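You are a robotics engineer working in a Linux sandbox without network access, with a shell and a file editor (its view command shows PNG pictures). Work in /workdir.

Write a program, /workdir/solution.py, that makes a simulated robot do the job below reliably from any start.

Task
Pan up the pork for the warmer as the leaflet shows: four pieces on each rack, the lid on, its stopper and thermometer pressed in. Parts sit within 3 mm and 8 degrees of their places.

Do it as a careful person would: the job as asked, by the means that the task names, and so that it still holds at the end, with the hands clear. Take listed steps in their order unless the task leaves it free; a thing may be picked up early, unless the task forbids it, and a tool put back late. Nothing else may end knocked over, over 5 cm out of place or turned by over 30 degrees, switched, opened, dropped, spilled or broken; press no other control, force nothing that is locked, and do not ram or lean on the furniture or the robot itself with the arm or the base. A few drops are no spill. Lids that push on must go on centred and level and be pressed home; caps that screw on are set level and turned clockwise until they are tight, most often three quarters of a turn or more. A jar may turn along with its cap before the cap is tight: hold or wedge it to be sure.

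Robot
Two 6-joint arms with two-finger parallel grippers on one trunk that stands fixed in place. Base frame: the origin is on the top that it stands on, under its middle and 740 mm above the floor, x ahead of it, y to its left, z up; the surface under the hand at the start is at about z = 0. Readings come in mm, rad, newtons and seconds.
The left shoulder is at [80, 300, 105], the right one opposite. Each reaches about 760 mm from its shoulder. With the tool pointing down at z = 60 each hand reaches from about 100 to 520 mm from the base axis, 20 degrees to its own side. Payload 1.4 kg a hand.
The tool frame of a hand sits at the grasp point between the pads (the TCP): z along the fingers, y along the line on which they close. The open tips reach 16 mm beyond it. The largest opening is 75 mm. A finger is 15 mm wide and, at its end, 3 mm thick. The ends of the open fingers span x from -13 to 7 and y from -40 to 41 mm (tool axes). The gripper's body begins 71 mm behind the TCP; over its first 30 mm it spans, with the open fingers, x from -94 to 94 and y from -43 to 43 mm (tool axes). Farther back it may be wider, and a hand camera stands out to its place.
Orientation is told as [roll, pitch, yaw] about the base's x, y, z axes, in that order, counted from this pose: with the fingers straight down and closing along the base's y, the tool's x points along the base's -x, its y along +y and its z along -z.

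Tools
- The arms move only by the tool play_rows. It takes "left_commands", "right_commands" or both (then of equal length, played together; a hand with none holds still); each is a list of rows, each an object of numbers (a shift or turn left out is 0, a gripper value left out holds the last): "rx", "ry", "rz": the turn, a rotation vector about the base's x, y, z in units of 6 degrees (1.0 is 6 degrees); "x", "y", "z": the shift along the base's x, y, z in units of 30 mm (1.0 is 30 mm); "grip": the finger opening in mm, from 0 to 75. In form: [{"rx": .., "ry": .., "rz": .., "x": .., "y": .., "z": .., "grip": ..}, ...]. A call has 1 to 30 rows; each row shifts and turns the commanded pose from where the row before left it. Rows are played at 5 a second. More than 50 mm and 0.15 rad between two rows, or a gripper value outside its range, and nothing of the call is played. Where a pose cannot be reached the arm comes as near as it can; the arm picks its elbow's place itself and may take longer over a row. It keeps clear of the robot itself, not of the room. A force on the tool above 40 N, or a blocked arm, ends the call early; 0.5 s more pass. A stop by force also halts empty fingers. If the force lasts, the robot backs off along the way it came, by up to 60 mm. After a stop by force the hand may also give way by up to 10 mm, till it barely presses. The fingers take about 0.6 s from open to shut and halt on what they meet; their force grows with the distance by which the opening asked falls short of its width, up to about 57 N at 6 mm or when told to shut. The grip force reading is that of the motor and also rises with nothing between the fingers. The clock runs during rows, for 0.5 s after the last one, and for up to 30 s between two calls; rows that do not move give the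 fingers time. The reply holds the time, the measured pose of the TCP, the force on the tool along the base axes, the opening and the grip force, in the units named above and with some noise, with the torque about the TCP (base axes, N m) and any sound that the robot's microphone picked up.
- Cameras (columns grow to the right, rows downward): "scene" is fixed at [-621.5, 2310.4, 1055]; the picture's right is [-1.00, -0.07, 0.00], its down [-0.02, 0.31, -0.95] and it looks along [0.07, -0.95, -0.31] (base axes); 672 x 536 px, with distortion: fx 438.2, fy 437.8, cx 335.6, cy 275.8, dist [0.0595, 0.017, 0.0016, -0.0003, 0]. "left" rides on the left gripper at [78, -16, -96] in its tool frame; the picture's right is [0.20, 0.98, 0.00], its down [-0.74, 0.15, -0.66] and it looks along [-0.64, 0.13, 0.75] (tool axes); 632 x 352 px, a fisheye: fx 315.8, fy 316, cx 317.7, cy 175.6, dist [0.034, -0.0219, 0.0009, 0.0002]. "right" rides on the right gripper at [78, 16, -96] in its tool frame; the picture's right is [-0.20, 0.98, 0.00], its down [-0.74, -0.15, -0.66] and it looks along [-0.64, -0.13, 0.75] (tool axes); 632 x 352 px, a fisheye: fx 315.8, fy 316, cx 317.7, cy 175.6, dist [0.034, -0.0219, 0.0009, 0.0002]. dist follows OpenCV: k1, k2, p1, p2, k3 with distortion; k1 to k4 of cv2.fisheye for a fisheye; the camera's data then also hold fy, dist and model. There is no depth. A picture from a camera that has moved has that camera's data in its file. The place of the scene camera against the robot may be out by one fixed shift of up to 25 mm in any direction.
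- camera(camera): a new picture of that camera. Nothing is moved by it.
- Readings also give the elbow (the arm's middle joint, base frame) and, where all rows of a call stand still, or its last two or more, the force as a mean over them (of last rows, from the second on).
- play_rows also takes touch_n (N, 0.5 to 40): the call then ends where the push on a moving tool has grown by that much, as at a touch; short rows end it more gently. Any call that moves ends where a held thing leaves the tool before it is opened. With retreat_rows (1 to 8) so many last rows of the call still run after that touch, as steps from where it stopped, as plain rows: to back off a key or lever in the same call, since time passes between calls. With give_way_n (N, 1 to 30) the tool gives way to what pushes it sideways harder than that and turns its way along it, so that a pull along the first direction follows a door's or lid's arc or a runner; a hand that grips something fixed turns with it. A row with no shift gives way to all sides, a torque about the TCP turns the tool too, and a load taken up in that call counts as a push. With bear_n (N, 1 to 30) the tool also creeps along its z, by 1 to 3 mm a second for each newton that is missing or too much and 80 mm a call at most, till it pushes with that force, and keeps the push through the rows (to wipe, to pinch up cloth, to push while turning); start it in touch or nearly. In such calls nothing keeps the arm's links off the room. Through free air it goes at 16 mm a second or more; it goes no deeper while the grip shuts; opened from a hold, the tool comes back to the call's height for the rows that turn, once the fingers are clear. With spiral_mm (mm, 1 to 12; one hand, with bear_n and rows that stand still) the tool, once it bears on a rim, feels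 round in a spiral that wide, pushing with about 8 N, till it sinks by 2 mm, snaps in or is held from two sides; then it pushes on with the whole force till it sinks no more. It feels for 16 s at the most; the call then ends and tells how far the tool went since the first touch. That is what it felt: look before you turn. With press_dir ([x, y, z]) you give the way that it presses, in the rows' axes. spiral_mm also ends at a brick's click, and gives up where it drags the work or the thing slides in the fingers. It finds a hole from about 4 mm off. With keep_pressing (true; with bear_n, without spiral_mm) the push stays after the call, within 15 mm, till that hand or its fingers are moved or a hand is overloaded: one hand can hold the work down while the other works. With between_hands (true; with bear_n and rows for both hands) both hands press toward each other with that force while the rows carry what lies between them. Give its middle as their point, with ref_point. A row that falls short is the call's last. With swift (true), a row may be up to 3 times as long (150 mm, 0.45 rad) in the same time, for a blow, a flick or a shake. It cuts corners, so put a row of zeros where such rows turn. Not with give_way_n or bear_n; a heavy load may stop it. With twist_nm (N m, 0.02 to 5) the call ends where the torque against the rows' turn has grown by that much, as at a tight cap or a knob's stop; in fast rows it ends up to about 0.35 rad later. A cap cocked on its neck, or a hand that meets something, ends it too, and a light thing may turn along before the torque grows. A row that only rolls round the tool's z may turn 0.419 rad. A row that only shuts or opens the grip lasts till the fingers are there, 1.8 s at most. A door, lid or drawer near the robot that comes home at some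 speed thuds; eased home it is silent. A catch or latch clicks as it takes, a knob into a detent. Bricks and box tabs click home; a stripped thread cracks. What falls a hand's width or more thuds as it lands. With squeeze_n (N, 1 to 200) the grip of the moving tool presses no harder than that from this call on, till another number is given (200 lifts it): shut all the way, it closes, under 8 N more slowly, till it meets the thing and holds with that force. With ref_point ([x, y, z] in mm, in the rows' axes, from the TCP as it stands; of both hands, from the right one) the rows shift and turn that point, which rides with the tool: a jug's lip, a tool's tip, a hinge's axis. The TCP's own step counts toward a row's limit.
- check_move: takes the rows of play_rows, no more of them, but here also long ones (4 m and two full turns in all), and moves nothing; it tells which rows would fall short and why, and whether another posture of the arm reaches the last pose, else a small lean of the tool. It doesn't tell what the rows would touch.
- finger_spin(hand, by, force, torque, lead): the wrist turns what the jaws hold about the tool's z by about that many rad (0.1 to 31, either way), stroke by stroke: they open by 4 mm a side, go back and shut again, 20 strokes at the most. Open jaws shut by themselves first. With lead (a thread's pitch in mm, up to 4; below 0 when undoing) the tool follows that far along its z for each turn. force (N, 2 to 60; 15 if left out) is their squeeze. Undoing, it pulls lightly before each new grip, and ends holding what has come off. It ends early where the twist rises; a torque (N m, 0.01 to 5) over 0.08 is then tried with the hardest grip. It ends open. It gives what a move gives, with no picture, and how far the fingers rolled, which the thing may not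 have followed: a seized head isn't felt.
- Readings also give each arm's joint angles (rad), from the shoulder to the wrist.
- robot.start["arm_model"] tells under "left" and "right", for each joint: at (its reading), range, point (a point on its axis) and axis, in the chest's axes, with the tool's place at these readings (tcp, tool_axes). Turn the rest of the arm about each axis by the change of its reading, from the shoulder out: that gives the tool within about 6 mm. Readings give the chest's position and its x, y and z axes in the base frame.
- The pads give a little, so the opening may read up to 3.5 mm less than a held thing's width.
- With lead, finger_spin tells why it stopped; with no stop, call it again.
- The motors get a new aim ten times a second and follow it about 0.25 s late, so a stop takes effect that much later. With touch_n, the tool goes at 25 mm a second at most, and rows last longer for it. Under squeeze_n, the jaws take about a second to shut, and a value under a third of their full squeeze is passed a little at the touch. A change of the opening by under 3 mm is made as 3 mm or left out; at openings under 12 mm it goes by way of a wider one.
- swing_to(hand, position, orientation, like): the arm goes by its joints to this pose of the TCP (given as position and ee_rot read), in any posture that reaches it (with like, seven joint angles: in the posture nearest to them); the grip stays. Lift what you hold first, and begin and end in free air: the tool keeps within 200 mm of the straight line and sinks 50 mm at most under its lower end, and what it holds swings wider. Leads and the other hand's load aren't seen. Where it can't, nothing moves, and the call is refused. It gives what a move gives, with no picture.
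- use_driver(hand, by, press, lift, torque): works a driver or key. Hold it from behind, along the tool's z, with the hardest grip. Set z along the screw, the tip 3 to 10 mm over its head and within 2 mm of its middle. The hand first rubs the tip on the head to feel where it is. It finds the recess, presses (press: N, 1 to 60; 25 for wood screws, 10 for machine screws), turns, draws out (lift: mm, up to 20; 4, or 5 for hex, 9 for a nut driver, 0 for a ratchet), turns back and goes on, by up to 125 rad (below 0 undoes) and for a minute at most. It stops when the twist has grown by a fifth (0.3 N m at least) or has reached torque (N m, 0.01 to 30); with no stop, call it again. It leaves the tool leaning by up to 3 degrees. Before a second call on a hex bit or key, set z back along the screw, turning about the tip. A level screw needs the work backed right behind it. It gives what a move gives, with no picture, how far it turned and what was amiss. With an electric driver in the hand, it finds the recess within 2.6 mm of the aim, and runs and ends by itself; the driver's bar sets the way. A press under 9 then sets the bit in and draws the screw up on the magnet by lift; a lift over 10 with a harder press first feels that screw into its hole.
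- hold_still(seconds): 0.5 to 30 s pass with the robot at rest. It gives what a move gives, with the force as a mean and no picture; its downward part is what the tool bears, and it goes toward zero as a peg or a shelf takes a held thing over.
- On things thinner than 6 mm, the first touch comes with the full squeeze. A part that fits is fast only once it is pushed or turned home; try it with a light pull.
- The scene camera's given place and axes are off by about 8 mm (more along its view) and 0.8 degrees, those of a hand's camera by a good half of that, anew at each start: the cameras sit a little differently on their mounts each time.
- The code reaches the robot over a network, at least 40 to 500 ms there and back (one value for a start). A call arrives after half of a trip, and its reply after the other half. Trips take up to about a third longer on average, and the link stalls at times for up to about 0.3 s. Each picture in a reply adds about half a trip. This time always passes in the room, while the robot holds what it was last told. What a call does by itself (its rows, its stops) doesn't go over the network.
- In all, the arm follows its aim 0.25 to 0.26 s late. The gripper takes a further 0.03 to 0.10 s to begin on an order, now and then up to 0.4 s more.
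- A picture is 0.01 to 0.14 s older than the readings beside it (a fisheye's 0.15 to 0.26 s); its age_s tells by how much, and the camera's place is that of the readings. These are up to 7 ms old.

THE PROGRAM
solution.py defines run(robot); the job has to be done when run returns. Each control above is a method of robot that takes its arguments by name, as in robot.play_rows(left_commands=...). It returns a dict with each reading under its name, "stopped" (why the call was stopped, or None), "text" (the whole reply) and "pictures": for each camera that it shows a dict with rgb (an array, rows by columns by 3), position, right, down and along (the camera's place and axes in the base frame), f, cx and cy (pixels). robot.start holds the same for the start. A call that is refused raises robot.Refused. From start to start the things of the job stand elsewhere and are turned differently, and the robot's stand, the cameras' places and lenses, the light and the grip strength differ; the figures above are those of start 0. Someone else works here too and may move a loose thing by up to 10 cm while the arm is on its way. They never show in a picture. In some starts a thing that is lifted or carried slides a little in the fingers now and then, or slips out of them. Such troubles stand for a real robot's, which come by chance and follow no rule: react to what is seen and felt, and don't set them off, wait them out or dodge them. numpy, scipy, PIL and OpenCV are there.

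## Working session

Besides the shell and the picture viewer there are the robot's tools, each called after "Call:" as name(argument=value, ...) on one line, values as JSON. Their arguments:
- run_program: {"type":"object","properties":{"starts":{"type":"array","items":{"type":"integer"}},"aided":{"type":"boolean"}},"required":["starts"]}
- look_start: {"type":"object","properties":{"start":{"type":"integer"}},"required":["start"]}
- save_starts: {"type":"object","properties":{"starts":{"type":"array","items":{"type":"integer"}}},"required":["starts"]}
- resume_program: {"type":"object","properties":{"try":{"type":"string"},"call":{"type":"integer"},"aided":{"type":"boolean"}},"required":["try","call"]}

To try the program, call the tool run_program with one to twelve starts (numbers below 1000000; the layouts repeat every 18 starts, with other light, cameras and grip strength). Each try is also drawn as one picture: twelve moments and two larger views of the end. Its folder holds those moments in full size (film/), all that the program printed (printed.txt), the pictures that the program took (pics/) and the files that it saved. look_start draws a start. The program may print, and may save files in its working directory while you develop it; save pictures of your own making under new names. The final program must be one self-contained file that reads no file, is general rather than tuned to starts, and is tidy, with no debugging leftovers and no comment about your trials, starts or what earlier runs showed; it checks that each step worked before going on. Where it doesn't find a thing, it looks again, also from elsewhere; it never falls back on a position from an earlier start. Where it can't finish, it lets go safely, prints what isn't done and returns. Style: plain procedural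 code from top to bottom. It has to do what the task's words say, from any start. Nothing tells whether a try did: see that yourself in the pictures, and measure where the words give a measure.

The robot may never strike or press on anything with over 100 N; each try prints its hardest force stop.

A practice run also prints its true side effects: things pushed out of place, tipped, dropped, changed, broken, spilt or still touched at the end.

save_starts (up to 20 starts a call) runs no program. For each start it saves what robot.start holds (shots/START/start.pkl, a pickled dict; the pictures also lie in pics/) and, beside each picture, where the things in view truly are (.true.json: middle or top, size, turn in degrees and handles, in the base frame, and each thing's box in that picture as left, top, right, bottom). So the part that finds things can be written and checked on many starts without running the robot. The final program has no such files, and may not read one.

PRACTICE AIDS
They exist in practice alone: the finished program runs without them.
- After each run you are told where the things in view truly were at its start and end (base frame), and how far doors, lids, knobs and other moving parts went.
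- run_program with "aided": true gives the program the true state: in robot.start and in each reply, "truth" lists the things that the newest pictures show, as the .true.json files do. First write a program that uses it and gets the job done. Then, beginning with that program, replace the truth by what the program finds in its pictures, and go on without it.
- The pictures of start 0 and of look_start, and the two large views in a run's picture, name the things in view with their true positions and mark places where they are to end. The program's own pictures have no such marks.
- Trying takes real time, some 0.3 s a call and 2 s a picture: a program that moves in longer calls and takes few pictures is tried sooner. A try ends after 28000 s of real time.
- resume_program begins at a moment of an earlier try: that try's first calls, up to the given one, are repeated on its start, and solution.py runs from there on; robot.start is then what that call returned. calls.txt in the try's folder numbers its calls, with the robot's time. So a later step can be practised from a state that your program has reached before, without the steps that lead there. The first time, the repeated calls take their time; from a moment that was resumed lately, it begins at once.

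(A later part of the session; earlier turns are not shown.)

```bash
cd /workdir; ls; wc -l src/*.py dev/*.py; ls runs 2>/dev/null | tail -30
```

```text
dev
pics
runs
shots
solution.py
src
start0
v
   177 src/a_base.py
   117 src/b_models.py
   155 src/c_fit.py
    64 src/d_search.py
   246 src/e_filter.py
   117 src/f_find.py
   115 src/g_space.py
    74 src/h_move.py
   177 src/i_look.py
   142 src/j_plan.py
    79 src/k_handle.py
    65 src/l_job.py
    31 dev/b1.py
    10 dev/b2.py
    35 dev/ba.py
    20 dev/c1.py
     9 dev/cam.py
    37 dev/data.py
    30 dev/e1.py
    25 dev/e2.py
    31 dev/e3.py
    31 dev/e4.py
    16 dev/f1.py
    13 dev/f2.py
     9 dev/f3.py
    25 dev/f4.py
    38 dev/g1.py
    44 dev/g2.py
    67 dev/g3.py
    57 dev/g4.py
     9 dev/g5.py
    65 dev/geo.py
     4 dev/h.py
    46 dev/k1.py
    10 dev/k2.py
     5 dev/k3.py
    17 dev/kin.py
    22 dev/layouts.py
    60 dev/lcal.py
    55 dev/lcal2.py
    11 dev/leaf.py
    50 dev/lfit.py
    34 dev/lfit2.py
    34 dev/lib.py
    29 dev/logs.py
    12 dev/m.py
    17 dev/mont.py
    12 dev/mount.py
    12 dev/o1.py
    22 dev/p1.py
    11 dev/p2.py
    33 dev/p3.py
    18 dev/p4.py
    11 dev/r.py
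    19 dev/s1.py
    51 dev/s2.py
   147 dev/shim.py
    34 dev/snap.py
    37 dev/sv.py
    31 dev/sv2.py
    15 dev/t.py
    41 dev/t1.py
    18 dev/t2.py
    19 dev/t3.py
     9 dev/t4.py
    35 dev/t5.py
    10 dev/t6.py
    16 dev/t7.py
    19 dev/u1.py
    11 dev/u2.py
     8 dev/u3.py
    21 dev/u4.py
    15 dev/u5.py
    23 dev/u6.py
    14 dev/u7.py
    18 dev/u8.py
    11 dev/u9.py
     8 dev/v.py
    17 dev/ws.py
   112 dev/xlib.py
    11 dev/z.py
  3425 total
002_start4
003_start4
004_start11
004_start4
005_start4
006_start0
006_start1
006_start12
006_start14
006_start16
006_start17
006_start2
006_start3
006_start5
006_start6
006_start7
006_start9
007_start15
007_start4
007_start9
008_start13
008_start2
008_start4
008_start9
```

```bash
cd /workdir; cat src/a_base.py src/b_models.py
```

```text
"""Pan up the pork: two racks with four pieces each, then the lid, its stopper and its thermometer.

Lengths are in mm and poses are 4 x 4 matrices in the frame of the table.  The hand cameras fit
models of the parts; one Kalman filter holds the poses of the parts and the errors of both arms.
"""
from itertools import islice, product

import cv2
import numpy as np
from scipy.sparse.csgraph import dijkstra
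from scipy.spatial.transform import Rotation


class Record:
    """A bag of named values."""

    def __init__(self, **values):
        vars(self).update(values)


class Setback(Exception):
    """A step went wrong in a way that a fresh look and another try may mend."""


# ------------------------------------------------------------------ poses

UP = np.array([0.0, 0.0, 1.0])
DEG = np.pi / 180


def shift(x=0.0, y=0.0, z=0.0):
    pose = np.eye(4)
    pose[:3, 3] = x, y, z
    return pose


def turn(axis, angle):
    """Rotation about axis 0, 1 or 2; an array of angles gives a stack of poses."""
    angle = np.asarray(angle, float)
    pose = np.zeros(angle.shape + (4, 4))
    i, j = (axis + 1) % 3, (axis + 2) % 3
    pose[..., axis, axis] = pose[..., 3, 3] = 1
    pose[..., i, i] = pose[..., j, j] = np.cos(angle)
    pose[..., j, i] = np.sin(angle)
    pose[..., i, j] = -np.sin(angle)
    return pose


def inverse(pose):
    return np.linalg.inv(pose)


def carry(pose, points):
    return points @ np.swapaxes(pose[..., :3, :3], -1, -2) + pose[..., None, :3, 3]


def nudge(pose, step):
    """Shift a pose by step[:3] and turn it about its own origin by the rotation vector step[3:]."""
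    moved = pose.copy()
    moved[:3, :3] = cv2.Rodrigues(np.array(step[3:], float))[0] @ pose[:3, :3]
    moved[:3, 3] += step[:3]
    return moved


def difference(pose, origin):
    """The step that nudges origin to pose."""
    rotation = Rotation.from_matrix(pose[:3, :3] @ origin[:3, :3].T)
    return np.r_[pose[:3, 3] - origin[:3, 3], rotation.as_rotvec()]


def heading(pose):
    return np.arctan2(pose[1, 0], pose[0, 0])


def length(vectors):
    return np.sqrt(np.sum(np.square(vectors), axis=-1))


def unit(vectors):
    return vectors / (length(vectors)[..., None] + 1e-9)


# ------------------------------------------------------------------ arms

SIDE = {"left": 1.0, "right": -1.0}
JOINT_LOW = np.array([-2.583, -1.536, 0.40, -1.536, 0.25, -2.059])
JOINT_HIGH = np.array([3.019, 2.059, 3.054, 1.536, 2.89, 2.059])
UPPER_ARM, FOREARM, ELBOW_BEND = 264.0, np.hypot(60, 245), np.arctan2(60, 245)
TCP_FROM_WRIST = np.array([44.0, 0.0, 166.3])
FINGERS_DOWN = turn(1, np.pi)


def mount(hand):
    return shift(60, 300 * SIDE[hand], 105)


def links(hand, joints):
    """Frames of the six links and of the tool, for one set of joint angles or a stack of them."""
    side, q = SIDE[hand], np.moveaxis(np.asarray(joints, float), -1, 0)
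    frames = [mount(hand) @ turn(2, -side * q[0])]
    for step in (shift(20) @ turn(1, q[1]), shift(z=UPPER_ARM) @ turn(1, q[2]),
                 shift(-60, 0, 245) @ turn(1, q[3]), shift(z=74) @ turn(0, side * (np.pi / 2 - q[4])),
                 turn(2, -side * q[5]), shift(*TCP_FROM_WRIST)):
        frames.append(frames[-1] @ step)
    return np.stack(frames, -3)


def solve_joints(hand, tool):
    """Joint angles for tool poses; NaN where the wrist is out of reach."""
    side = SIDE[hand]
    wrist = tool[..., :3, 3] - tool[..., :3, :3] @ TCP_FROM_WRIST - mount(hand)[:3, 3]
    azimuth = np.arctan2(wrist[..., 1], wrist[..., 0])
    local = turn(2, -azimuth) @ tool
    pitch = np.arctan2(local[..., 0, 2], local[..., 2, 2]) % (2 * np.pi)
    swing = np.arcsin(np.clip(-local[..., 1, 2], -1, 1))
    rest = turn(0, -swing) @ turn(1, -pitch) @ local
    out = np.hypot(wrist[..., 0], wrist[..., 1]) - 20 - 74 * np.sin(pitch)
    rise = wrist[..., 2] - 74 * np.cos(pitch)
    cosine = (out ** 2 + rise ** 2 - UPPER_ARM ** 2 - FOREARM ** 2) / (2 * UPPER_ARM * FOREARM)
    bend = np.arccos(np.where(np.abs(cosine) < 1, cosine, np.nan))
    shoulder = np.arctan2(out, rise) - np.arctan2(FOREARM * np.sin(bend), UPPER_ARM + FOREARM * np.cos(bend))
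    elbow = bend + ELBOW_BEND
    return np.stack([-side * azimuth, shoulder, elbow, pitch - shoulder - elbow, np.pi / 2 - side * swing,
                     -side * np.arctan2(rest[..., 1, 0], rest[..., 0, 0])], -1)


def joint_room(joints):
    """Angle left to the nearest joint limit; negative where there is no solution."""
    return np.nan_to_num(np.minimum(joints - JOINT_LOW, JOINT_HIGH - joints).min(-1), nan=-1.0)


def joint_axes(hand, frames):
    side = SIDE[hand]
    return np.stack([frames[..., link, :3, axis] * sign for link, (axis, sign) in
                     enumerate([(2, -side), (1, 1), (1, 1), (1, 1), (0, -side), (2, -side)])], -2)


def weight_torques(hand, frames, load=0.0):
    """Torque in N m that the arm's own weight and a load in kg put on each joint."""
    origins = frames[..., :3, 3]
    along = frames[..., 6, :3, 2]
    masses = [(1, 1.47, (origins[..., 1, :] + origins[..., 2, :]) / 2),
              (2, 0.98, (origins[..., 2, :] + origins[..., 3, :]) / 2),
              (3, 0.46, (origins[..., 3, :] + origins[..., 4, :]) / 2),
              (4, 0.35, origins[..., 4, :] + 10 * along),
              (5, 0.60, origins[..., 4, :] + 80 * along), (5, load, origins[..., 6, :])]
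    axes, torques = joint_axes(hand, frames), np.zeros(frames.shape[:-3] + (6,))
    for link, mass, centre in masses:
        lever = centre[..., None, :] - origins[..., :link + 1, :]
        torques[..., :link + 1] += 9.81e-3 * mass * (lever[..., 0] * axes[..., :link + 1, 1]
                                                     - lever[..., 1] * axes[..., :link + 1, 0])
    return torques


# ------------------------------------------------------------------ cameras

FOCAL, CENTRE = np.array([315.8, 316.0]), np.array([317.7, 175.6])
DISTORTION = (0.034, -0.0219, 0.0009, 0.0002)
WIDTH, HEIGHT = 632, 352


def camera_mount(hand):
    side = SIDE[hand]
    axes = [[0.2028 * side, 0.9792, 0], [-0.7386, 0.1529 * side, -0.6566], [-0.643, 0.1332 * side, 0.7542]]
    pose = shift(78, -16.2 * side, -96.3)
    pose[:3, :3] = Rotation.from_matrix(np.transpose(axes)).as_matrix()
    return pose


def project(points):
    """Pixels of points given in the frame of a hand camera."""
    radius = np.hypot(points[..., 0], points[..., 1]) + 1e-9
    angle = np.minimum(np.arctan2(radius, points[..., 2]), 1.5)
    bent = angle * np.polyval(DISTORTION[::-1] + (1.0,), angle ** 2)
    return CENTRE + FOCAL * points[..., :2] * (bent / radius)[..., None]


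# ------------------------------------------------------------------ models of the things

GREY, MEAT, RED, BLUE = range(4)


def strip(corners, spacing, radius=0.0, bright=0, face=(0, 0), up=UP, channel=GREY):
    """Edge samples along a polyline.

    A row holds the point, the tangent, the brighter side, the direction that it shows to, the radius
    if it is a bright bar, and the picture channel.  Sides count outward from a counterclockwise loop.
    """
    corners = np.array(corners, float)
    steps = np.diff(corners, axis=0)
    ends = np.r_[0, np.cumsum(length(steps))]
    count = max(round(ends[-1] / spacing), 1)
    places = (np.arange(count) + 0.5) * ends[-1] / count
    index = np.searchsorted(ends, places) - 1
    tangents = unit(steps[index])
    outward = unit(np.cross(tangents, up))
    return np.column_stack([corners[index] + (places - ends[index])[:, None] * tangents, tangents, bright * outward,
                            face[0] * outward + face[1] * np.array(up), np.full(count, radius), np.full(count, channel)])


def loop(half_x, half_y, corner, z, x=0.0, y=0.0):
    """A closed counterclockwise rectangle with round corners."""
    arcs = []
    for quarter, signs in enumerate([(1, 1), (-1, 1), (-1, -1), (1, -1)]):
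        angles = (quarter + np.linspace(0, 1, 7)) * np.pi / 2
        centre = np.multiply(signs, (half_x - corner, half_y - corner)) + (x, y)
        arcs.append(np.c_[centre + corner * np.c_[np.cos(angles), np.sin(angles)], np.full(7, z)])
    return np.vstack(arcs + [arcs[0][:1]])


def ring(radius, z, x=0.0, y=0.0):
    return loop(radius, radius, radius, z, x, y)


def slab(half_x, half_y, corner, low, high, x=0.0, y=0.0, wall=1e3):
    """An upright solid over a rounded rectangle; hollow if a wall thickness is given."""
    return np.array([x, y, (low + high) / 2, half_x - corner, half_y - corner, (high - low) / 2, corner, wall])


def distance_to(solids, points, beyond):
    """Signed distance from points to the nearest of the (pose, slabs) solids, exact up to beyond."""
    flat = points.reshape(-1, 3)
    nearest = np.full(len(flat), beyond + 1.0)
    for pose, slabs in solids:
        local = (flat - pose[:3, 3]) @ pose[:3, :3]
        size = slabs[:, 3:6] + slabs[:, 6:7] * [1, 1, 0] + beyond
        close = np.all((local > (slabs[:, :3] - size).min(0)) & (local < (slabs[:, :3] + size).max(0)), 1)
        if close.any():
            x, y, z = np.moveaxis(np.abs(local[close, None] - slabs[:, :3]) - slabs[:, 3:6], -1, 0)
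            side = np.hypot(np.maximum(x, 0), np.maximum(y, 0)) + np.minimum(np.maximum(x, y), 0) - slabs[:, 6]
            side = np.maximum(side, -side - slabs[:, 7])
            gap = np.hypot(np.maximum(side, 0), np.maximum(z, 0)) + np.minimum(np.maximum(side, z), 0)
            nearest[close] = np.minimum(nearest[close], gap.min(1))
    return nearest.reshape(points.shape[:-1])


def model(name, slabs, edges=(), bodies=(), **options):
    """A kind of thing; its origin lies on the surface that it stands on.

    slabs fill its volume, edges are its visible lines, and bodies are convex parts known by their outline.
    """
    traits = dict(channel=GREY, roughness=0.3, spacing=3.0, needed=0.45, period=np.pi, opaque=True, mass=0.02)
    return Record(name=name, slabs=np.array(slabs), edges=np.vstack([np.zeros((0, 14)), *edges]), bodies=list(bodies),
                  **{**traits, **options})


def rack_model(name, deck, half_width):
    """Wires along x at the height deck, raised cross bars, a tab in the middle and four legs."""
    bars = (-133.6, -73.5, 73.5, 133.6)
    edges = [strip([(-128, y, deck), (128, y, deck)], 20, 1.2) for y in np.linspace(-60, 60, 11)]
    edges += [strip([(x, -56, deck + 6.9), (x, 56, deck + 6.9)], 4, 1.5) for x in bars]
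    edges += [strip([(0, -22, deck + 32.3), (0, 22, deck + 32.3)], 4, 2)]
    slabs = [slab(136, 62, 0, deck - 2, deck + 1.5), slab(2, 25, 0, deck, deck + 33)]
    slabs += [slab(1.5, 62, 0, deck, deck + 8.5, x) for x in bars]
    slabs += [slab(2, 2, 0, 0, deck, x, y) for x in (-116, 116) for y in (2 - half_width, half_width - 2)]
    return model(name, slabs, edges, mass=0.15)


def lathe(*profile):
    """Corners of a round convex body from (radius, z) pairs."""
    return np.vstack([ring(radius, z) for radius, z in profile])


PAN_FLOOR, LOW_DECK, TALL_DECK, GRATE_TOP = 4.0, 7.9, 60.4, 18.0
GROMMET_X, GROMMET_Z = 73.3, 79.0
PORK_BOX = np.array([101.0, 44.0])
PAN = model("pan", [slab(158, 92, 39, 55, 60, wall=9), slab(153, 87, 34, 30, 55, wall=5),
                    slab(150, 84, 31, 0, 30, wall=5), slab(145, 80, 30, 0, PAN_FLOOR)],
            [strip(loop(149.3, 83, 31, 59.8), 7, bright=1), strip(loop(157.6, 91.9, 39.7, 59.3), 7)], needed=0.4)
LOW_RACK = rack_model("low rack", LOW_DECK, 62.5)
TALL_RACK = rack_model("tall rack", TALL_DECK, 76)
LID = model("lid", [slab(157, 91, 39, 0, 9), slab(149, 83, 30, 9, 45), slab(143, 77, 26, 45, 78),
                    slab(42, 6, 6, 78, 113)],
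            [strip(loop(156.3, 90.2, 38.3, 5.7), 8, face=(1, 0.1)), strip(loop(139.5, 73.6, 23, 70.7), 9, face=(1, 0.8)),
             strip([(-24, 0, 107.3), (24, 0, 107.3)], 3, 5), strip(ring(11.4, GROMMET_Z, -GROMMET_X), 3, bright=-1),
             strip(ring(4.2, GROMMET_Z, -GROMMET_X), 3, bright=1), strip(ring(9.3, GROMMET_Z, GROMMET_X), 3, bright=-1)],
            needed=0.4, mass=0.4)
GRATE = model("grate", [slab(152, 140, 4, 0, 13.5), slab(152, 128, 0, 13.5, GRATE_TOP)],
              [strip([(-146, y, 17), (146, y, 17)], 20, 1.5) for y in np.linspace(-126.4, 126.4, 15)]
              + [strip(loop(151, 137.4, 4, 11.4), 8)], needed=0.35, opaque=False)
PORK = model("pork", [slab(50, 21.5, 20, 0, 28), slab(44, 16, 15, 28, 40)],
             bodies=[np.vstack([loop(x, y, y, z) for x, y, z in
                                ((46, 17, 2.5), (50.3, 19.5, 10), (50.4, 20.5, 20), (44, 17.5, 32), (33, 10.5, 38.6))])],
             channel=MEAT, roughness=2.0, spacing=4.0, needed=0.4, mass=0.1)
STOPPER = model("stopper", [slab(5, 5, 5, 0, 10), slab(13, 13, 13, 10, 14), slab(8.5, 8.5, 8.5, 14, 29)],
                bodies=[lathe((5, 0), (5.5, 10)), lathe((13, 10), (13, 13.5)), lathe((7.5, 13.5), (8.5, 28.5))],
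                channel=RED, spacing=1.5, period=0.0)
THERMOMETER = model("thermometer", [slab(2, 2, 2, 0, 25), slab(21, 21, 21, 25, 38.5)],
                    [strip(ring(19.5, 38.3), 2, bright=-1)], needed=0.55, period=0.0)
HOLDER = model("holder", [slab(60, 22, 0, 0, 30), slab(81, 11, 0, 0, 5)],
               bodies=[np.vstack([loop(58.5, 20.5, 0, z) for z in (0, 30)])], channel=BLUE, roughness=1.0, needed=0.35)
LEAFLET = model("leaflet", [slab(212, 96 - z / 4, 0, z, z + 45, y=z / 4) for z in range(0, 265, 45)],
                [strip([(-210, -94, 3), (210, -94, 3), (210, 42, 265), (-210, 42, 265), (-210, -94, 3)], 12,
                       bright=-1, up=(0, -0.89, 0.46))], roughness=2.0, needed=0.35, period=2 * np.pi)
```

```bash
cd /workdir; cat src/c_fit.py src/d_search.py
```

```text
# ------------------------------------------------------------------ fitting a model to a picture

NEAR = np.array([5, 5, 7, 2 * DEG, 2 * DEG, 3 * DEG])


def edges_of(kind, pose, camera):
    """The model's edges in the table frame, with the outline that its round bodies show to this camera."""
    edges = np.vstack([kind.edges] + outline(kind, (inverse(pose) @ camera)[:3, 3]))
    edges[:, :12] = (edges[:, :12].reshape(-1, 4, 3) @ pose[:3, :3].T).reshape(-1, 12)
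    edges[:, :3] += pose[:3, 3]
    return edges


def outline(kind, eye):
    """Edge samples round the union of the model's convex bodies, as seen from eye."""
    ahead = unit(-eye)
    across = unit(np.cross(ahead, np.eye(3)[np.argmin(np.abs(ahead))]))
    plane = np.stack([across, np.cross(ahead, across)], 1)
    rims = []
    for body in kind.bodies:
        depths = (body - eye) @ ahead / length(eye)
        flat = np.float32((body - eye) @ plane / depths[:, None])
        order = cv2.convexHull(flat, returnPoints=False)[:, 0]
        order = np.r_[order, order[0]]
        rims.append((flat[order], depths[order]))
    parts = []
    for flat, depths in rims:
        part = strip(flat @ plane.T, kind.spacing, bright=-1, up=ahead, channel=kind.channel)
        ends = np.r_[0, np.cumsum(length(np.diff(flat, axis=0)))]
        depth = np.interp((np.arange(len(part)) + 0.5) * ends[-1] / len(part), ends, depths)
        clear = np.ones(len(part), bool)
        for other, _ in rims:
            if other is not flat:
                clear &= [cv2.pointPolygonTest(other, point, True) < -0.3 for point in (part[:, :3] @ plane).tolist()]
        part[:, :3] = eye + (part[:, :3] - eye) * depth[:, None]
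        parts.append(part[clear])
    return parts


def sample(image, pixels):
    flat = np.float32(pixels).reshape(len(pixels), -1, 2)
    return cv2.remap(image, flat, None, cv2.INTER_LINEAR, borderMode=cv2.BORDER_REPLICATE).reshape(pixels.shape[:-1])


def in_picture(view, points):
    """Which points lie in the part of the picture that the fingers leave free."""
    pixels = project(carry(inverse(view.camera), points))
    inside = np.all((pixels > 0) & (pixels < [WIDTH - 1, HEIGHT - 1]), -1)
    columns, rows = np.moveaxis(np.where(inside[..., None], pixels, 0).round().astype(int), -1, 0)
    return inside & view.free[rows, columns]


def in_sight(view, edges, screens=(), backdrops=()):
    """Which edge samples face the camera, lie in the picture, are behind no screen and before no backdrop."""
    back = view.camera[:3, 3] - edges[:, :3]
    seen = in_picture(view, edges[:, :3]) & (np.sum(back * edges[:, 9:12], 1) >= 0)
    seen &= length(np.cross(unit(back), edges[:, 3:6])) > 0.2
    for solids, steps in ((screens, np.geomspace(4, 260, 24)), (backdrops, -np.arange(5, 200, 12))):
        if len(solids) and seen.any():
            steps = np.minimum(steps, length(back[seen])[:, None] - 30)
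            rays = edges[seen, None, :3] + steps[..., None] * unit(back[seen])[:, None]
            seen[seen] = distance_to(solids, rays, 1).min(1) > 1
    return seen


def profiles(view, edges, centre, reach):
    """How strongly each edge shows at half-pixel steps across it, and how a change of pose moves it."""
    into_camera = inverse(view.camera)
    points = edges[:, :3]
    pixels = project(carry(into_camera, points))
    slopes = np.stack([project(carry(into_camera, points + step)) - pixels for step in np.eye(3)], 1)
    along = unit(np.einsum("ni,nij->nj", edges[:, 3:6], slopes))
    across = along[:, ::-1] * [1, -1]
    gradient = np.einsum("nij,nj->ni", slopes, across)
    offsets = np.arange(-reach, reach + 0.1, 0.5)
    is_bar = edges[:, 12] > 0
    half_width = np.where(is_bar, np.maximum(length(gradient) * edges[:, 12], 0.9), 0)
    sides = np.stack([-half_width + 0.8, -half_width - 0.8, half_width + 0.8, half_width - 0.8], 1)
    spots = (pixels[:, None, None, None] + (sides[:, :, None] + offsets)[..., None, None] * across[:, None, None, None]
             + np.array([-1.5, 0, 1.5])[:, None] * along[:, None, None, None])
    values = np.zeros(spots.shape[:3])
    for channel in np.unique(edges[:, 13]).astype(int):
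        chosen = edges[:, 13] == channel
        values[chosen] = sample(view.images[channel], spots[chosen]).mean(-1)
    rise, fall = values[:, 0] - values[:, 1], values[:, 3] - values[:, 2]
    sign = np.sign(np.sum(gradient * edges[:, 6:9], 1))[:, None]
    strength = np.where(is_bar[:, None], (rise + fall) / 2 - np.abs(rise - fall) / 4,
                        np.where(sign == 0, np.abs(rise), rise * sign))
    return strength, np.hstack([gradient, np.cross(points - centre, gradient)])


def peaks(strength):
    """Offsets in pixels and weights of the local maxima of each profile."""
    before, here, after = strength[:, :-2], strength[:, 1:-1], strength[:, 2:]
    is_peak = (here >= before) & (here > after) & (here > 0.025)
    offsets = (np.arange(here.shape[1]) - (here.shape[1] - 1) / 2) / 2
    offsets = offsets + 0.25 * (before - after) / np.minimum(before - 2 * here + after, -1e-6)
    return np.where(is_peak, offsets, 0), np.where(is_peak, np.tanh(here / 0.12), 0)


def best_guess(strength, jacobian, spread):
    """The change of pose, drawn from its spread, that puts the most samples on edges."""
    random = np.random.default_rng(0)
    root, rows = np.linalg.cholesky(spread), np.arange(len(strength))
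    response = np.float32(np.pad(np.tanh(np.maximum(strength, 0) / 0.15), ((0, 0), (1, 1))))
    middle = response.shape[1] // 2
    chosen = np.zeros((1, 6))
    for size, count in ((1.1, 1500), (0.45, 60), (0.2, 50), (0.08, 40)):
        blur = max(size * middle / 16, 1)
        smooth = cv2.GaussianBlur(response, (0, 1), blur, sigmaY=0.01)
        draws = np.vstack([chosen, (chosen + size * random.normal(size=(count, len(chosen), 6))).reshape(-1, 6)])
        columns = np.clip(np.rint(2 * draws @ (jacobian @ root).T).astype(int) + middle, 0, 2 * middle)
        scores = smooth[rows, columns].mean(1) - 0.002 * length(draws) ** 2
        chosen = draws[np.argsort(-scores)[:10]]
    return root @ chosen[0]


def fit(view, kind, expected, spread, hidden_by=(), start=None):
    """Fit a model near its expected pose, or near start; gives the pose, its spread and how well it matched.

    score is the part of the visible edges that was found beyond chance, share the part that was visible.
    """
    pose, firmness = expected if start is None else start, np.linalg.inv(spread)
    for stage, width in enumerate((0, 1.5, 1.0, 0.7)):
        edges = edges_of(kind, pose, view.camera)
        if stage < 2 or kind.bodies:
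            seen = in_sight(view, edges, *hidden_by)
        if seen.sum() < 12:
            return Record(pose=expected, score=0.0, share=0.0, surprise=0.0)
        edges = edges[seen]
        if stage == 0:
            jacobian = profiles(view, edges, pose[:3, 3], 0)[1]
            near = spread if start is None else np.linalg.inv(firmness + np.diag(NEAR ** -2.0))
            reach = np.ceil(min(3 * np.percentile(np.sqrt(np.sum(jacobian @ near * jacobian, 1)), 80), 30))
            if reach > 3:
                pose = nudge(pose, best_guess(*profiles(view, edges, pose[:3, 3], reach), near))
            continue
        slack = np.hypot(1, kind.roughness * FOCAL[0] / np.median(length(edges[:, :3] - view.camera[:3, 3])))
        width *= slack
        reach = np.ceil(5 * width)
        strength, jacobian = profiles(view, edges, pose[:3, 3], reach)
        offsets, weights = peaks(strength)
        so_far, step = difference(pose, expected), np.zeros(6)
        for _ in range(4):
            belief = weights * np.exp(-0.5 * ((offsets - (jacobian @ step)[:, None]) / width) ** 2)
            total = belief.sum(1)
            trust = total / (total + 0.15) / slack ** 2
            target = np.sum(belief * offsets, 1) / (total + 1e-9)
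            information = firmness + jacobian.T @ (jacobian * trust[:, None])
            step = np.linalg.solve(information, jacobian.T @ (trust * target) - firmness @ so_far)
        pose = nudge(pose, step)
    chance = min(weights.sum(1).mean() * 1.25 * width / (reach - 0.5), 0.8)
    step = difference(pose, expected)
    return Record(pose=pose, spread=np.linalg.inv(information), step=step, surprise=step @ firmness @ step,
                  score=(belief.max(1).mean() - chance) / (1 - chance), share=seen.mean(), edges=edges, found=belief.max(1))
# ------------------------------------------------------------------ searching a picture

CELL, MARGIN = 6.0, 40
DIRECTIONS = np.arange(12) * np.pi / 12


def ground(centre, radius, z, cell):
    """A level square grid of points, indexed by x and then by y."""
    steps = np.arange(-radius, radius, cell) + cell / 2
    x, y = np.meshgrid(centre[0] + steps, centre[1] + steps, indexing="ij")
    return np.stack([x, y, np.full_like(x, z)], -1)


def edge_maps(view, channel, centre, radius, z):
    """Per direction and per cell of a level plane: how clearly a step up, a step down, a bar or any step shows."""
    points = ground(centre, radius, z, CELL / 2)
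    seen = in_picture(view, points) & (length(points - view.camera[:3, 3]) < 750)
    flat = sample(view.images[channel], project(carry(inverse(view.camera), points)))
    dx, dy, dxx, dyy, dxy = (cv2.Sobel(flat, -1, in_y, in_x, scale=0.25)
                             for in_x, in_y in ((1, 0), (0, 1), (2, 0), (0, 2), (1, 1)))
    slope, twist = np.hypot(dx, dy) + 1e-6, np.hypot(dxx - dyy, 2 * dxy) + 1e-6
    step_size = np.tanh(slope / 0.15) * seen
    bar_size = np.tanh(np.maximum(twist - dxx - dyy, 0) / 0.4) * seen
    maps = []
    for angle in np.float32(DIRECTIONS):
        cosine = (dx * np.cos(angle) + dy * np.sin(angle)) / slope
        double = ((dyy - dxx) * np.cos(2 * angle) - 2 * dxy * np.sin(2 * angle)) / twist
        layers = [size * np.maximum(1 - (1 - agreement) / fade, 0) for size, agreement, fade in
                  ((step_size, cosine, 0.1), (step_size, -cosine, 0.1), (bar_size, double, 0.4))]
        maps.append([cv2.dilate(layer, np.ones((4, 4)))[1::2, 1::2] for layer in layers])
    maps = np.array(maps)
    maps = np.concatenate([maps, maps[:, :2].max(1, keepdims=True)], 1)
    return np.int8(100 * (maps - 0.6 * maps.mean(0)))


def search(view, kind, rest, centre, radius, count, cache):
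    """The turns and level shifts of the pose rest, within radius of centre, that best explain a picture."""
    size = 2 * round(radius / CELL)
    edges = edges_of(kind, rest, shift(z=2000))
    edges = edges[::max(len(edges) // 110, 1)]
    if kind.bodies:
        edges[:, 2] = edges[:, 2].mean()
    levels = [(kind.channel, z) for z in np.round(edges[:, 2] / 16 + 0.01) * 16]
    for channel, z in set(levels) - set(cache):
        cache[channel, z] = edge_maps(view, channel, centre, (size / 2 + MARGIN) * CELL, z)
    normals = np.cross(edges[:, 3:6], UP)
    polarity = np.sign(np.sum(normals * edges[:, 6:9], 1))
    yaws = np.arange(0, (kind.period if rest[2, 2] > 0.99 else 2 * np.pi) + 0.01, 4 * DEG)
    scores = np.zeros((len(yaws), size, size), np.int16)
    for score, yaw in zip(scores, yaws):
        cells = np.rint(carry(turn(2, yaw), edges[:, :3])[:, :2] / CELL).astype(int) + MARGIN
        facing = np.rint((np.arctan2(normals[:, 1], normals[:, 0]) + yaw + np.pi * (polarity < 0)) * 12 / np.pi) % 24
        layers = np.where(edges[:, 12] > 0, 2, np.where(polarity == 0, 3, facing // 12))
        for (i, j), level, direction, layer in zip(cells.tolist(), levels, (facing % 12).astype(int), layers.astype(int)):
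            score += cache[level][direction, layer, i:i + size, j:j + size]
    best, best_yaw, poses = scores.max(0), yaws[scores.argmax(0)], []
    while len(poses) < count and best.max() > 15 * len(edges):
        i, j = np.unravel_index(best.argmax(), best.shape)
        x, y = centre[:2] + (np.array([i, j]) - size / 2 + 0.5) * CELL
        poses.append(shift(x, y) @ turn(2, best_yaw[i, j]) @ rest)
        best[max(i - 4, 0):i + 5, max(j - 4, 0):j + 5] = 0
    return poses
```

```bash
cd /workdir; cat src/e_filter.py src/f_find.py
```

```text
# ------------------------------------------------------------------ the estimate of arms and things

# An arm's errors: joint offsets, joint give per N m, a drift that fades with posture, and its mount.
OFFSETS, GIVE, DRIFT, BASE = slice(0, 6), slice(6, 12), slice(12, 18), slice(18, 24)
USUAL_ERRORS = np.r_[np.r_[np.zeros(6), 0, 0.06, 0, 0.15, 0.75, 0, np.zeros(6)] * DEG, 2.8, 0, -1, 0, -0.87 * DEG, 0]
ERROR_SIZES = np.r_[np.r_[0.6, 0.6, 0.7, 2.7, 1.8, 2.7, 0.001, 0.03, 0.03, 0.2, 0.25, 0.3,
                          0.1, 0.08, 0.1, 0.15, 0.15, 0.15] * DEG, 11, 4, 4, np.array([0.3, 0.55, 0.1]) * DEG]
BACKLASH = np.array([0.14, 0, 0, 0, 0.04, 0.04]) * DEG
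MOUNT_SIZES = np.array([4, 4, 4, 0.5 * DEG, 0.5 * DEG, 0.5 * DEG])


def new_world(robot):
    arms = {hand: Record(hand=hand, errors=USUAL_ERRORS.copy(), slot=slice(24 * index, 24 * index + 24),
                         camera=camera_mount(hand), mount_spread=np.diag(MOUNT_SIZES ** 2), held=None,
                         joints=np.zeros(6), last_look=np.zeros(6), slack=np.zeros(6))
            for index, hand in enumerate(SIDE)}
    world = Record(robot=robot, arms=arms, things=[], spread=np.diag(np.tile(ERROR_SIZES, 2) ** 2),
                   unexplored=[], random=np.random.default_rng(0))
    note(world, robot.start)
    return world


def note(world, reply):
    """Take in the readings of a reply."""
    for hand, arm in world.arms.items():
        joints = np.delete(reply[hand + "_joint angles"], 2)
        arm.slack = np.clip(arm.slack - (joints - arm.joints), -BACKLASH, BACKLASH)
        arm.joints, arm.opening = joints, reply[hand + "_grip_width"]
        if arm.held:
            arm.held.pose = tool_pose(arm) @ arm.held.grip
    return reply


def joint_errors(arm, joints, load=None):
    load = (arm.held.kind.mass if arm.held else 0.0) if load is None else load
    return arm.errors[OFFSETS] + arm.errors[DRIFT] + arm.errors[GIVE] * weight_torques(arm.hand, links(arm.hand, joints), load)


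def mount_error(arm):
    return nudge(mount(arm.hand), arm.errors[BASE]) @ inverse(mount(arm.hand))


def true_links(arm, joints):
    """Where the links truly are at these joint readings."""
    return mount_error(arm) @ links(arm.hand, joints + joint_errors(arm, joints))


def tool_pose(arm):
    return true_links(arm, arm.joints + arm.slack)[6]


def joints_for(arm, tool):
    """The joint readings at which the tool truly has this pose."""
    joints = solve_joints(arm.hand, inverse(mount_error(arm)) @ tool)
    return joints - joint_errors(arm, joints)


def turned_spread(pose, sizes):
    """The spread in table axes of errors whose sizes are given along the pose's heading."""
    axes = np.kron(np.eye(2), turn(2, heading(pose))[:3, :3])
    return axes @ np.diag(np.square(sizes)) @ axes.T


def add_thing(world, kind):
    count = len(world.spread)
    world.spread = np.pad(world.spread, (0, 6))
    world.things.append(Record(kind=kind, slot=slice(count, count + 6), pose=None, place=None, seen=False, covered=False, tries=0))
    return world.things[-1]


def forget(world, thing, pose, sizes):
    """Start a thing's estimate anew at this pose."""
    thing.pose = pose
    world.spread[thing.slot] = world.spread[:, thing.slot] = 0
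    world.spread[thing.slot, thing.slot] = turned_spread(pose, sizes)


def loosen(world, thing, sizes):
    world.spread[thing.slot, thing.slot] += turned_spread(thing.pose, sizes)


def solids(things):
    return [(thing.pose, thing.kind.slabs) for thing in things if thing.pose is not None]


def blinds(world, thing):
    """The solids that may hide a thing, and those against which its outline would not show."""
    others = [other for other in world.things if other is not thing]
    return (solids(other for other in others if other.kind.opaque),
            solids(other for other in others if other.kind.channel == thing.kind.channel != GREY))


def aim(world, view):
    """Bring a view's camera pose up to date; the drift of other postures is forgotten on the way."""
    arm = view.arm
    kept = np.exp(-length(view.joints - arm.last_look) / 1.2)
    arm.last_look = view.joints
    arm.errors[DRIFT] *= kept
    index = np.arange(arm.slot.start, arm.slot.stop)[DRIFT]
    world.spread[index] *= kept
    world.spread[:, index] *= kept
    world.spread[index, index] += (1 - kept ** 2) * ERROR_SIZES[DRIFT] ** 2
    view.camera = true_links(arm, view.joints)[6] @ arm.camera


def arm_effect(world, arm, joints, point):
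    """How the errors of the estimate shift and turn a point that rides with the hand."""
    frames = true_links(arm, joints)
    axes = joint_axes(arm.hand, frames)
    by_joint = np.hstack([np.cross(axes, point - frames[:6, :3, 3]), axes]).T
    by_mount = np.eye(6)
    by_mount[:3, 3:] = np.cross(np.eye(3), point - mount(arm.hand)[:3, 3]).T
    effect = np.zeros((6, len(world.spread)))
    effect[:, arm.slot] = np.hstack([by_joint, by_joint * weight_torques(arm.hand, frames), by_joint, by_mount])
    return effect


def is_exact(kind):
    """Whether a model is so true to its thing that any view of it tells where it is."""
    return kind.roughness < 1


def fit_noise(kind, ray):
    """What a fit to one picture may be off by, for the model is not exact; most of it along the ray."""
    span = length(kind.slabs[:, 3:5] + kind.slabs[:, 6:7]).max()
    error = kind.roughness / 1.5 + length(ray) / 1500
    noise = np.diag(np.square([error] * 3 + [2 * error / span] * 2 + [error / span]))
    noise[:3, :3] += np.outer(ray, ray) * (error / span) ** 2
    return noise


def absorb(world, effect, spread, step, new_spread):
    """Kalman update: a quantity that was expected with this spread has moved by step and has new_spread."""
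    gain = np.linalg.solve(spread, effect @ world.spread).T
    change = gain @ step
    world.spread -= gain @ (spread - new_spread) @ gain.T
    world.spread = (world.spread + world.spread.T) / 2
    for arm in world.arms.values():
        arm.errors = arm.errors + change[arm.slot]
    for thing in world.things:
        if thing.pose is not None:
            thing.pose = nudge(thing.pose, change[thing.slot])


def examine(world, view, thing, start=None):
    """Fit a thing where it is expected."""
    aim(world, view)
    centre = thing.pose[:3, 3]
    effect = -arm_effect(world, view.arm, view.joints, centre)
    effect[:, thing.slot] = np.eye(6)
    spread = effect @ world.spread @ effect.T + fit_noise(thing.kind, centre - view.camera[:3, 3])
    found = fit(view, thing.kind, thing.pose, spread, blinds(world, thing), start)
    found.good = found.score > thing.kind.needed and found.share > 0.15 and found.surprise < 28
    found.effect, found.prior = effect, spread
    return found


def observe(world, view, thing, start=None):
    """Fit a thing where it is expected and, if it is there, learn from the fit."""
    found = examine(world, view, thing, start)
    if found.good:
        absorb(world, found.effect, found.prior, found.step, found.spread)
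    return found


def measure_pork(world, view, thing):
    """Centre a piece between its extremes as seen from above: the pieces differ in shape but fill the same box."""
    aim(world, view)
    grid = ground((0, 0), 64, 18, 0.5)[:, 68:-68]
    meat = sample(view.images[MEAT], project(carry(inverse(view.camera) @ thing.pose, grid))) > 0.5
    labels = cv2.connectedComponents(cv2.morphologyEx(np.uint8(meat), cv2.MORPH_OPEN, np.ones((5, 5))))[1]
    spots = grid[labels == np.bincount(labels[labels > 0], minlength=2).argmax()][:, :2]
    excess = np.abs(np.ptp(spots, axis=0) - PORK_BOX)
    if np.any(excess > 7):
        return False
    effect = -arm_effect(world, view.arm, view.joints, thing.pose[:3, 3])
    effect[:, thing.slot] = np.eye(6)
    effect = thing.pose[:3, :2].T @ effect[:3]
    noise = np.diag(np.array([0.6, 0.9]) ** 2 + (excess / 3) ** 2)
    spread = effect @ world.spread @ effect.T + noise
    absorb(world, effect, spread, (spots.min(0) + spots.max(0)) / 2, np.zeros((2, 2)))
    return True


def remember(world):
    return world.spread.copy(), [(item, vars(item).copy()) for item in [*world.arms.values(), *world.things]]


def recall(world, memory):
    world.spread = memory[0].copy()
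    for item, fields in memory[1]:
        vars(item).update(fields)


# ------------------------------------------------------------------ pictures

FINGER = np.array([(6.7, 0, 16), (6.7, 2.6, 16), (-5.5, 0, 16), (-5.5, 2.6, 16),
                   (6.7, 0, -10.4), (6.7, 7.5, -10.4), (-27, 0, -10.4), (-27, 7.5, -10.4),
                   (6.7, 2, -53.3), (6.7, 25.5, -53.3), (-64, 2, -53.3), (-64, 25.5, -53.3),
                   (6.7, 2, -72), (6.7, 25.5, -72), (-64, 2, -72), (-64, 25.5, -72)])


def free_pixels(arm):
    """The part of the picture that the gripper does not cover."""
    free = np.ones((HEIGHT, WIDTH), np.uint8)
    parts = [FINGER[rows] * [1, side, 1] + [0, side * arm.opening / 2, 0]
             for side in (1, -1) for rows in (slice(0, 8), slice(4, 16))]
    shares = np.linspace(0, 1, 5)[:, None, None, None]
    for corners in parts + [loop(45, 48, 0, -60, -38)[::7], loop(45, 48, 0, -75, -38)[::7]]:
        dense = (shares * corners + (1 - shares) * corners[:, None]).reshape(-1, 3)
        cv2.fillConvexPoly(free, cv2.convexHull(project(carry(inverse(arm.camera), dense)).astype(np.int32)), 0)
    return cv2.erode(free, np.ones((9, 9)), borderValue=0) > 0


def channels(rgb):
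    """Local contrast, and three cuts of a redness that is blind to grey, to brass and to the colour cast."""
    grey = cv2.GaussianBlur(np.float32(rgb).mean(2), (0, 0), 0.5) + 12
    logs = np.log(cv2.GaussianBlur(np.float32(rgb), (0, 0), 0.7) + 12)
    redness = logs @ np.float32([1, -1.6, 0.6])
    redness -= np.median(redness[np.abs(redness - np.percentile(redness[::5], 30)) < 0.1])
    meat = cv2.GaussianBlur(cv2.medianBlur(4 * np.clip(redness, 0.08, 0.24), 5), (0, 0), 0.7)
    return [grey / cv2.GaussianBlur(grey, (0, 0), 12), meat, np.maximum(redness - 0.35, 0), np.clip(-3 * redness, 0.1, 0.7)]


def take_view(world, arm):
    rgb = world.robot.camera(camera=arm.hand)["pictures"][arm.hand]["rgb"]
    view = Record(arm=arm, joints=arm.joints + arm.slack, free=free_pixels(arm), images=channels(rgb))
    aim(world, view)
    return view


def find_camera_mount(arm, view):
    """Correct the camera's place on the hand from the edges of the open fingers."""
    edges = []
    for side in (1, -1):
        corners = FINGER * [1, side, 1] + [0, side * arm.opening / 2, 0]
        far_edge = [(-5.6, side * arm.opening / 2, 15.3), (-48, side * (arm.opening / 2 + 2.2), -34.6)]
        edges += [strip(corners[[0, 1, 5, 9]], 2, bright=-side, up=(1, 0, 0)), strip(far_edge, 3, bright=side, up=(1, 0, 0))]
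    on_hand = Record(camera=arm.camera, images=view.images, free=np.indices((HEIGHT, WIDTH))[0] < 295)
    found = fit(on_hand, model("fingers", [], edges), np.eye(4), arm.mount_spread)
    if found.score > 0.5 and found.surprise < 28:
        arm.camera = inverse(found.pose) @ arm.camera
        arm.mount_spread = found.spread + np.diag((MOUNT_SIZES / 20) ** 2)
    return found


# ------------------------------------------------------------------ finding things

WANTED = [PAN, GRATE, LOW_RACK, TALL_RACK, LID, HOLDER, LEAFLET] + [PORK] * 8 + [STOPPER, THERMOMETER]
SMALL = ("pork", "stopper", "thermometer")
ON_TABLE = np.array([60, 60, 0.3, 0.1 * DEG, 0.1 * DEG, 0.5])


def supports(world, thing):
    return solids(other for other in world.things if other is not thing and other.kind in (GRATE, PAN, LID, LOW_RACK, TALL_RACK))


def doubt(world, thing, pose):
    """The sizes of the errors of a pose that a search has given; pork may lie aslant on an edge."""
    kind = thing.kind
    if kind is PORK:
        ends = carry(pose, np.array([(x, 0, 0) for x in np.linspace(-52, 52, 9)]))
        gaps = distance_to(supports(world, thing), ends, 5)
        level = gaps.max() < 3 or (gaps.min() > 5 and abs(pose[2, 3]) < 3)
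        return np.array([12, 12, 2 if level else 7, 1 * DEG, (1 if level else 12) * DEG, 12 * DEG])
    return np.array([12, 12, 5, 2 * DEG, 2 * DEG, 0.01]) if kind.name in SMALL else ON_TABLE


def middle(kind, pose):
    return carry(pose, UP[None] * (kind.slabs[:, 2] + kind.slabs[:, 5]).max() / 2)[0]


def onto_support(world, thing, pose, eye):
    """Slide a small thing along the line of sight until it stands on something."""
    if thing.kind.name not in SMALL:
        return pose
    ray = middle(thing.kind, pose) - eye
    steps = (np.arange(150, -1, -3.0) - pose[2, 3])[:, None] / ray[2] * ray
    stands = np.r_[distance_to(supports(world, thing), pose[:3, 3] + steps[:-1], 1) < 1, True]
    return shift(*steps[stands.argmax()]) @ pose


def sightings(world, view, things, centre, radius, floor=0.0):
    """Search one picture for things of these kinds; gives the fits that are worth a closer look."""
    aim(world, view)
    cache, results = {}, []
    for thing in things:
        kind = thing.kind
        for pose in search(view, kind, shift(z=floor), centre, radius, 9 if kind is PORK else 3, cache):
            pose = onto_support(world, thing, pose, view.camera[:3, 3])
            effect = arm_effect(world, view.arm, view.joints, pose[:3, 3])
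            spread = (effect @ world.spread @ effect.T + turned_spread(pose, doubt(world, thing, pose))
                      + fit_noise(kind, pose[:3, 3] - view.camera[:3, 3]))
            found = fit(view, kind, pose, spread, blinds(world, thing)[:1], pose)
            if found.score > kind.needed and found.share > 0.35 and found.surprise < 20:
                results.append(Record(kind=kind, view=view, rest=pose, seen=inverse(view.camera) @ found.pose,
                                      quality=found.score * np.sqrt(found.share)))
    return sorted(results, key=lambda sighting: -sighting.quality)


def seen_pose(world, sighting, like):
    """Where a sighting puts its thing now, turned by the thing's symmetry to head as like does."""
    aim(world, sighting.view)
    pose = sighting.view.camera @ sighting.seen
    return pose @ turn(2, np.pi) if sighting.kind.period == np.pi and pose[:3, 0] @ like[:3, 0] < 0 else pose


def adopt(world, thing, sighting):
    """Start a thing's estimate from a sighting, unless another thing is there."""
    pose = seen_pose(world, sighting, sighting.rest)
    others = solids(other for other in world.things if other is not thing)
    if distance_to(others, middle(thing.kind, pose)[None], 0)[0] < 0:
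        return False
    rest = shift(*pose[:2, 3], sighting.rest[2, 3]) @ turn(2, heading(pose))
    forget(world, thing, rest, doubt(world, thing, rest))
    return observe(world, sighting.view, thing, pose).good


def agreement(world, views, thing):
    """Fit a thing in all views, nearest first; how much more speaks for its being there than against it."""
    ordered = sorted(views, key=lambda view: length(view.camera[:3, 3] - thing.pose[:3, 3]))
    fits = [observe(world, view, thing) for view in ordered if length(view.camera[:3, 3] - thing.pose[:3, 3]) < 680]
    return sum(found.share * (1 if found.good else -1) for found in fits)


def sight_table(world, views, things):
    """Search what each view shows of the table."""
    kinds = list({thing.kind.name: thing for thing in things}.values())
    results = []
    for view in views:
        ahead = view.camera[:3, 2] - 0.15 * view.camera[:3, 1]
        centre = view.camera[:3, 3] + ahead * min(view.camera[2, 3] / max(-ahead[2], 0.1), 500)
        results += sightings(world, view, kinds, centre, 390)
    return sorted(results, key=lambda sighting: -sighting.quality)


def calibrate(world, landmarks, candidates):
    """Learn the arms' errors from sightings of the parts that can be told from a single picture."""
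    left = candidates
    for _ in range(2):
        waiting, left = left, []
        for sighting in waiting:
            thing, memory = next(thing for thing in landmarks if thing.kind is sighting.kind), remember(world)
            if not (adopt(world, thing, sighting) if thing.pose is None
                    else observe(world, sighting.view, thing, seen_pose(world, sighting, thing.pose)).good):
                recall(world, memory)
                left.append(sighting)
    for thing in landmarks:
        thing.pose = None
    world.spread *= 4


def identify(world, views, things, candidates):
    """Give each thing the best of the sightings that the other views bear out."""
    for thing in things:
        for sighting in [sighting for sighting in candidates if sighting.kind is thing.kind]:
            candidates.remove(sighting)
            memory = remember(world)
            if adopt(world, thing, sighting) and agreement(world, views, thing) > 0.5:
                break
            recall(world, memory)
```

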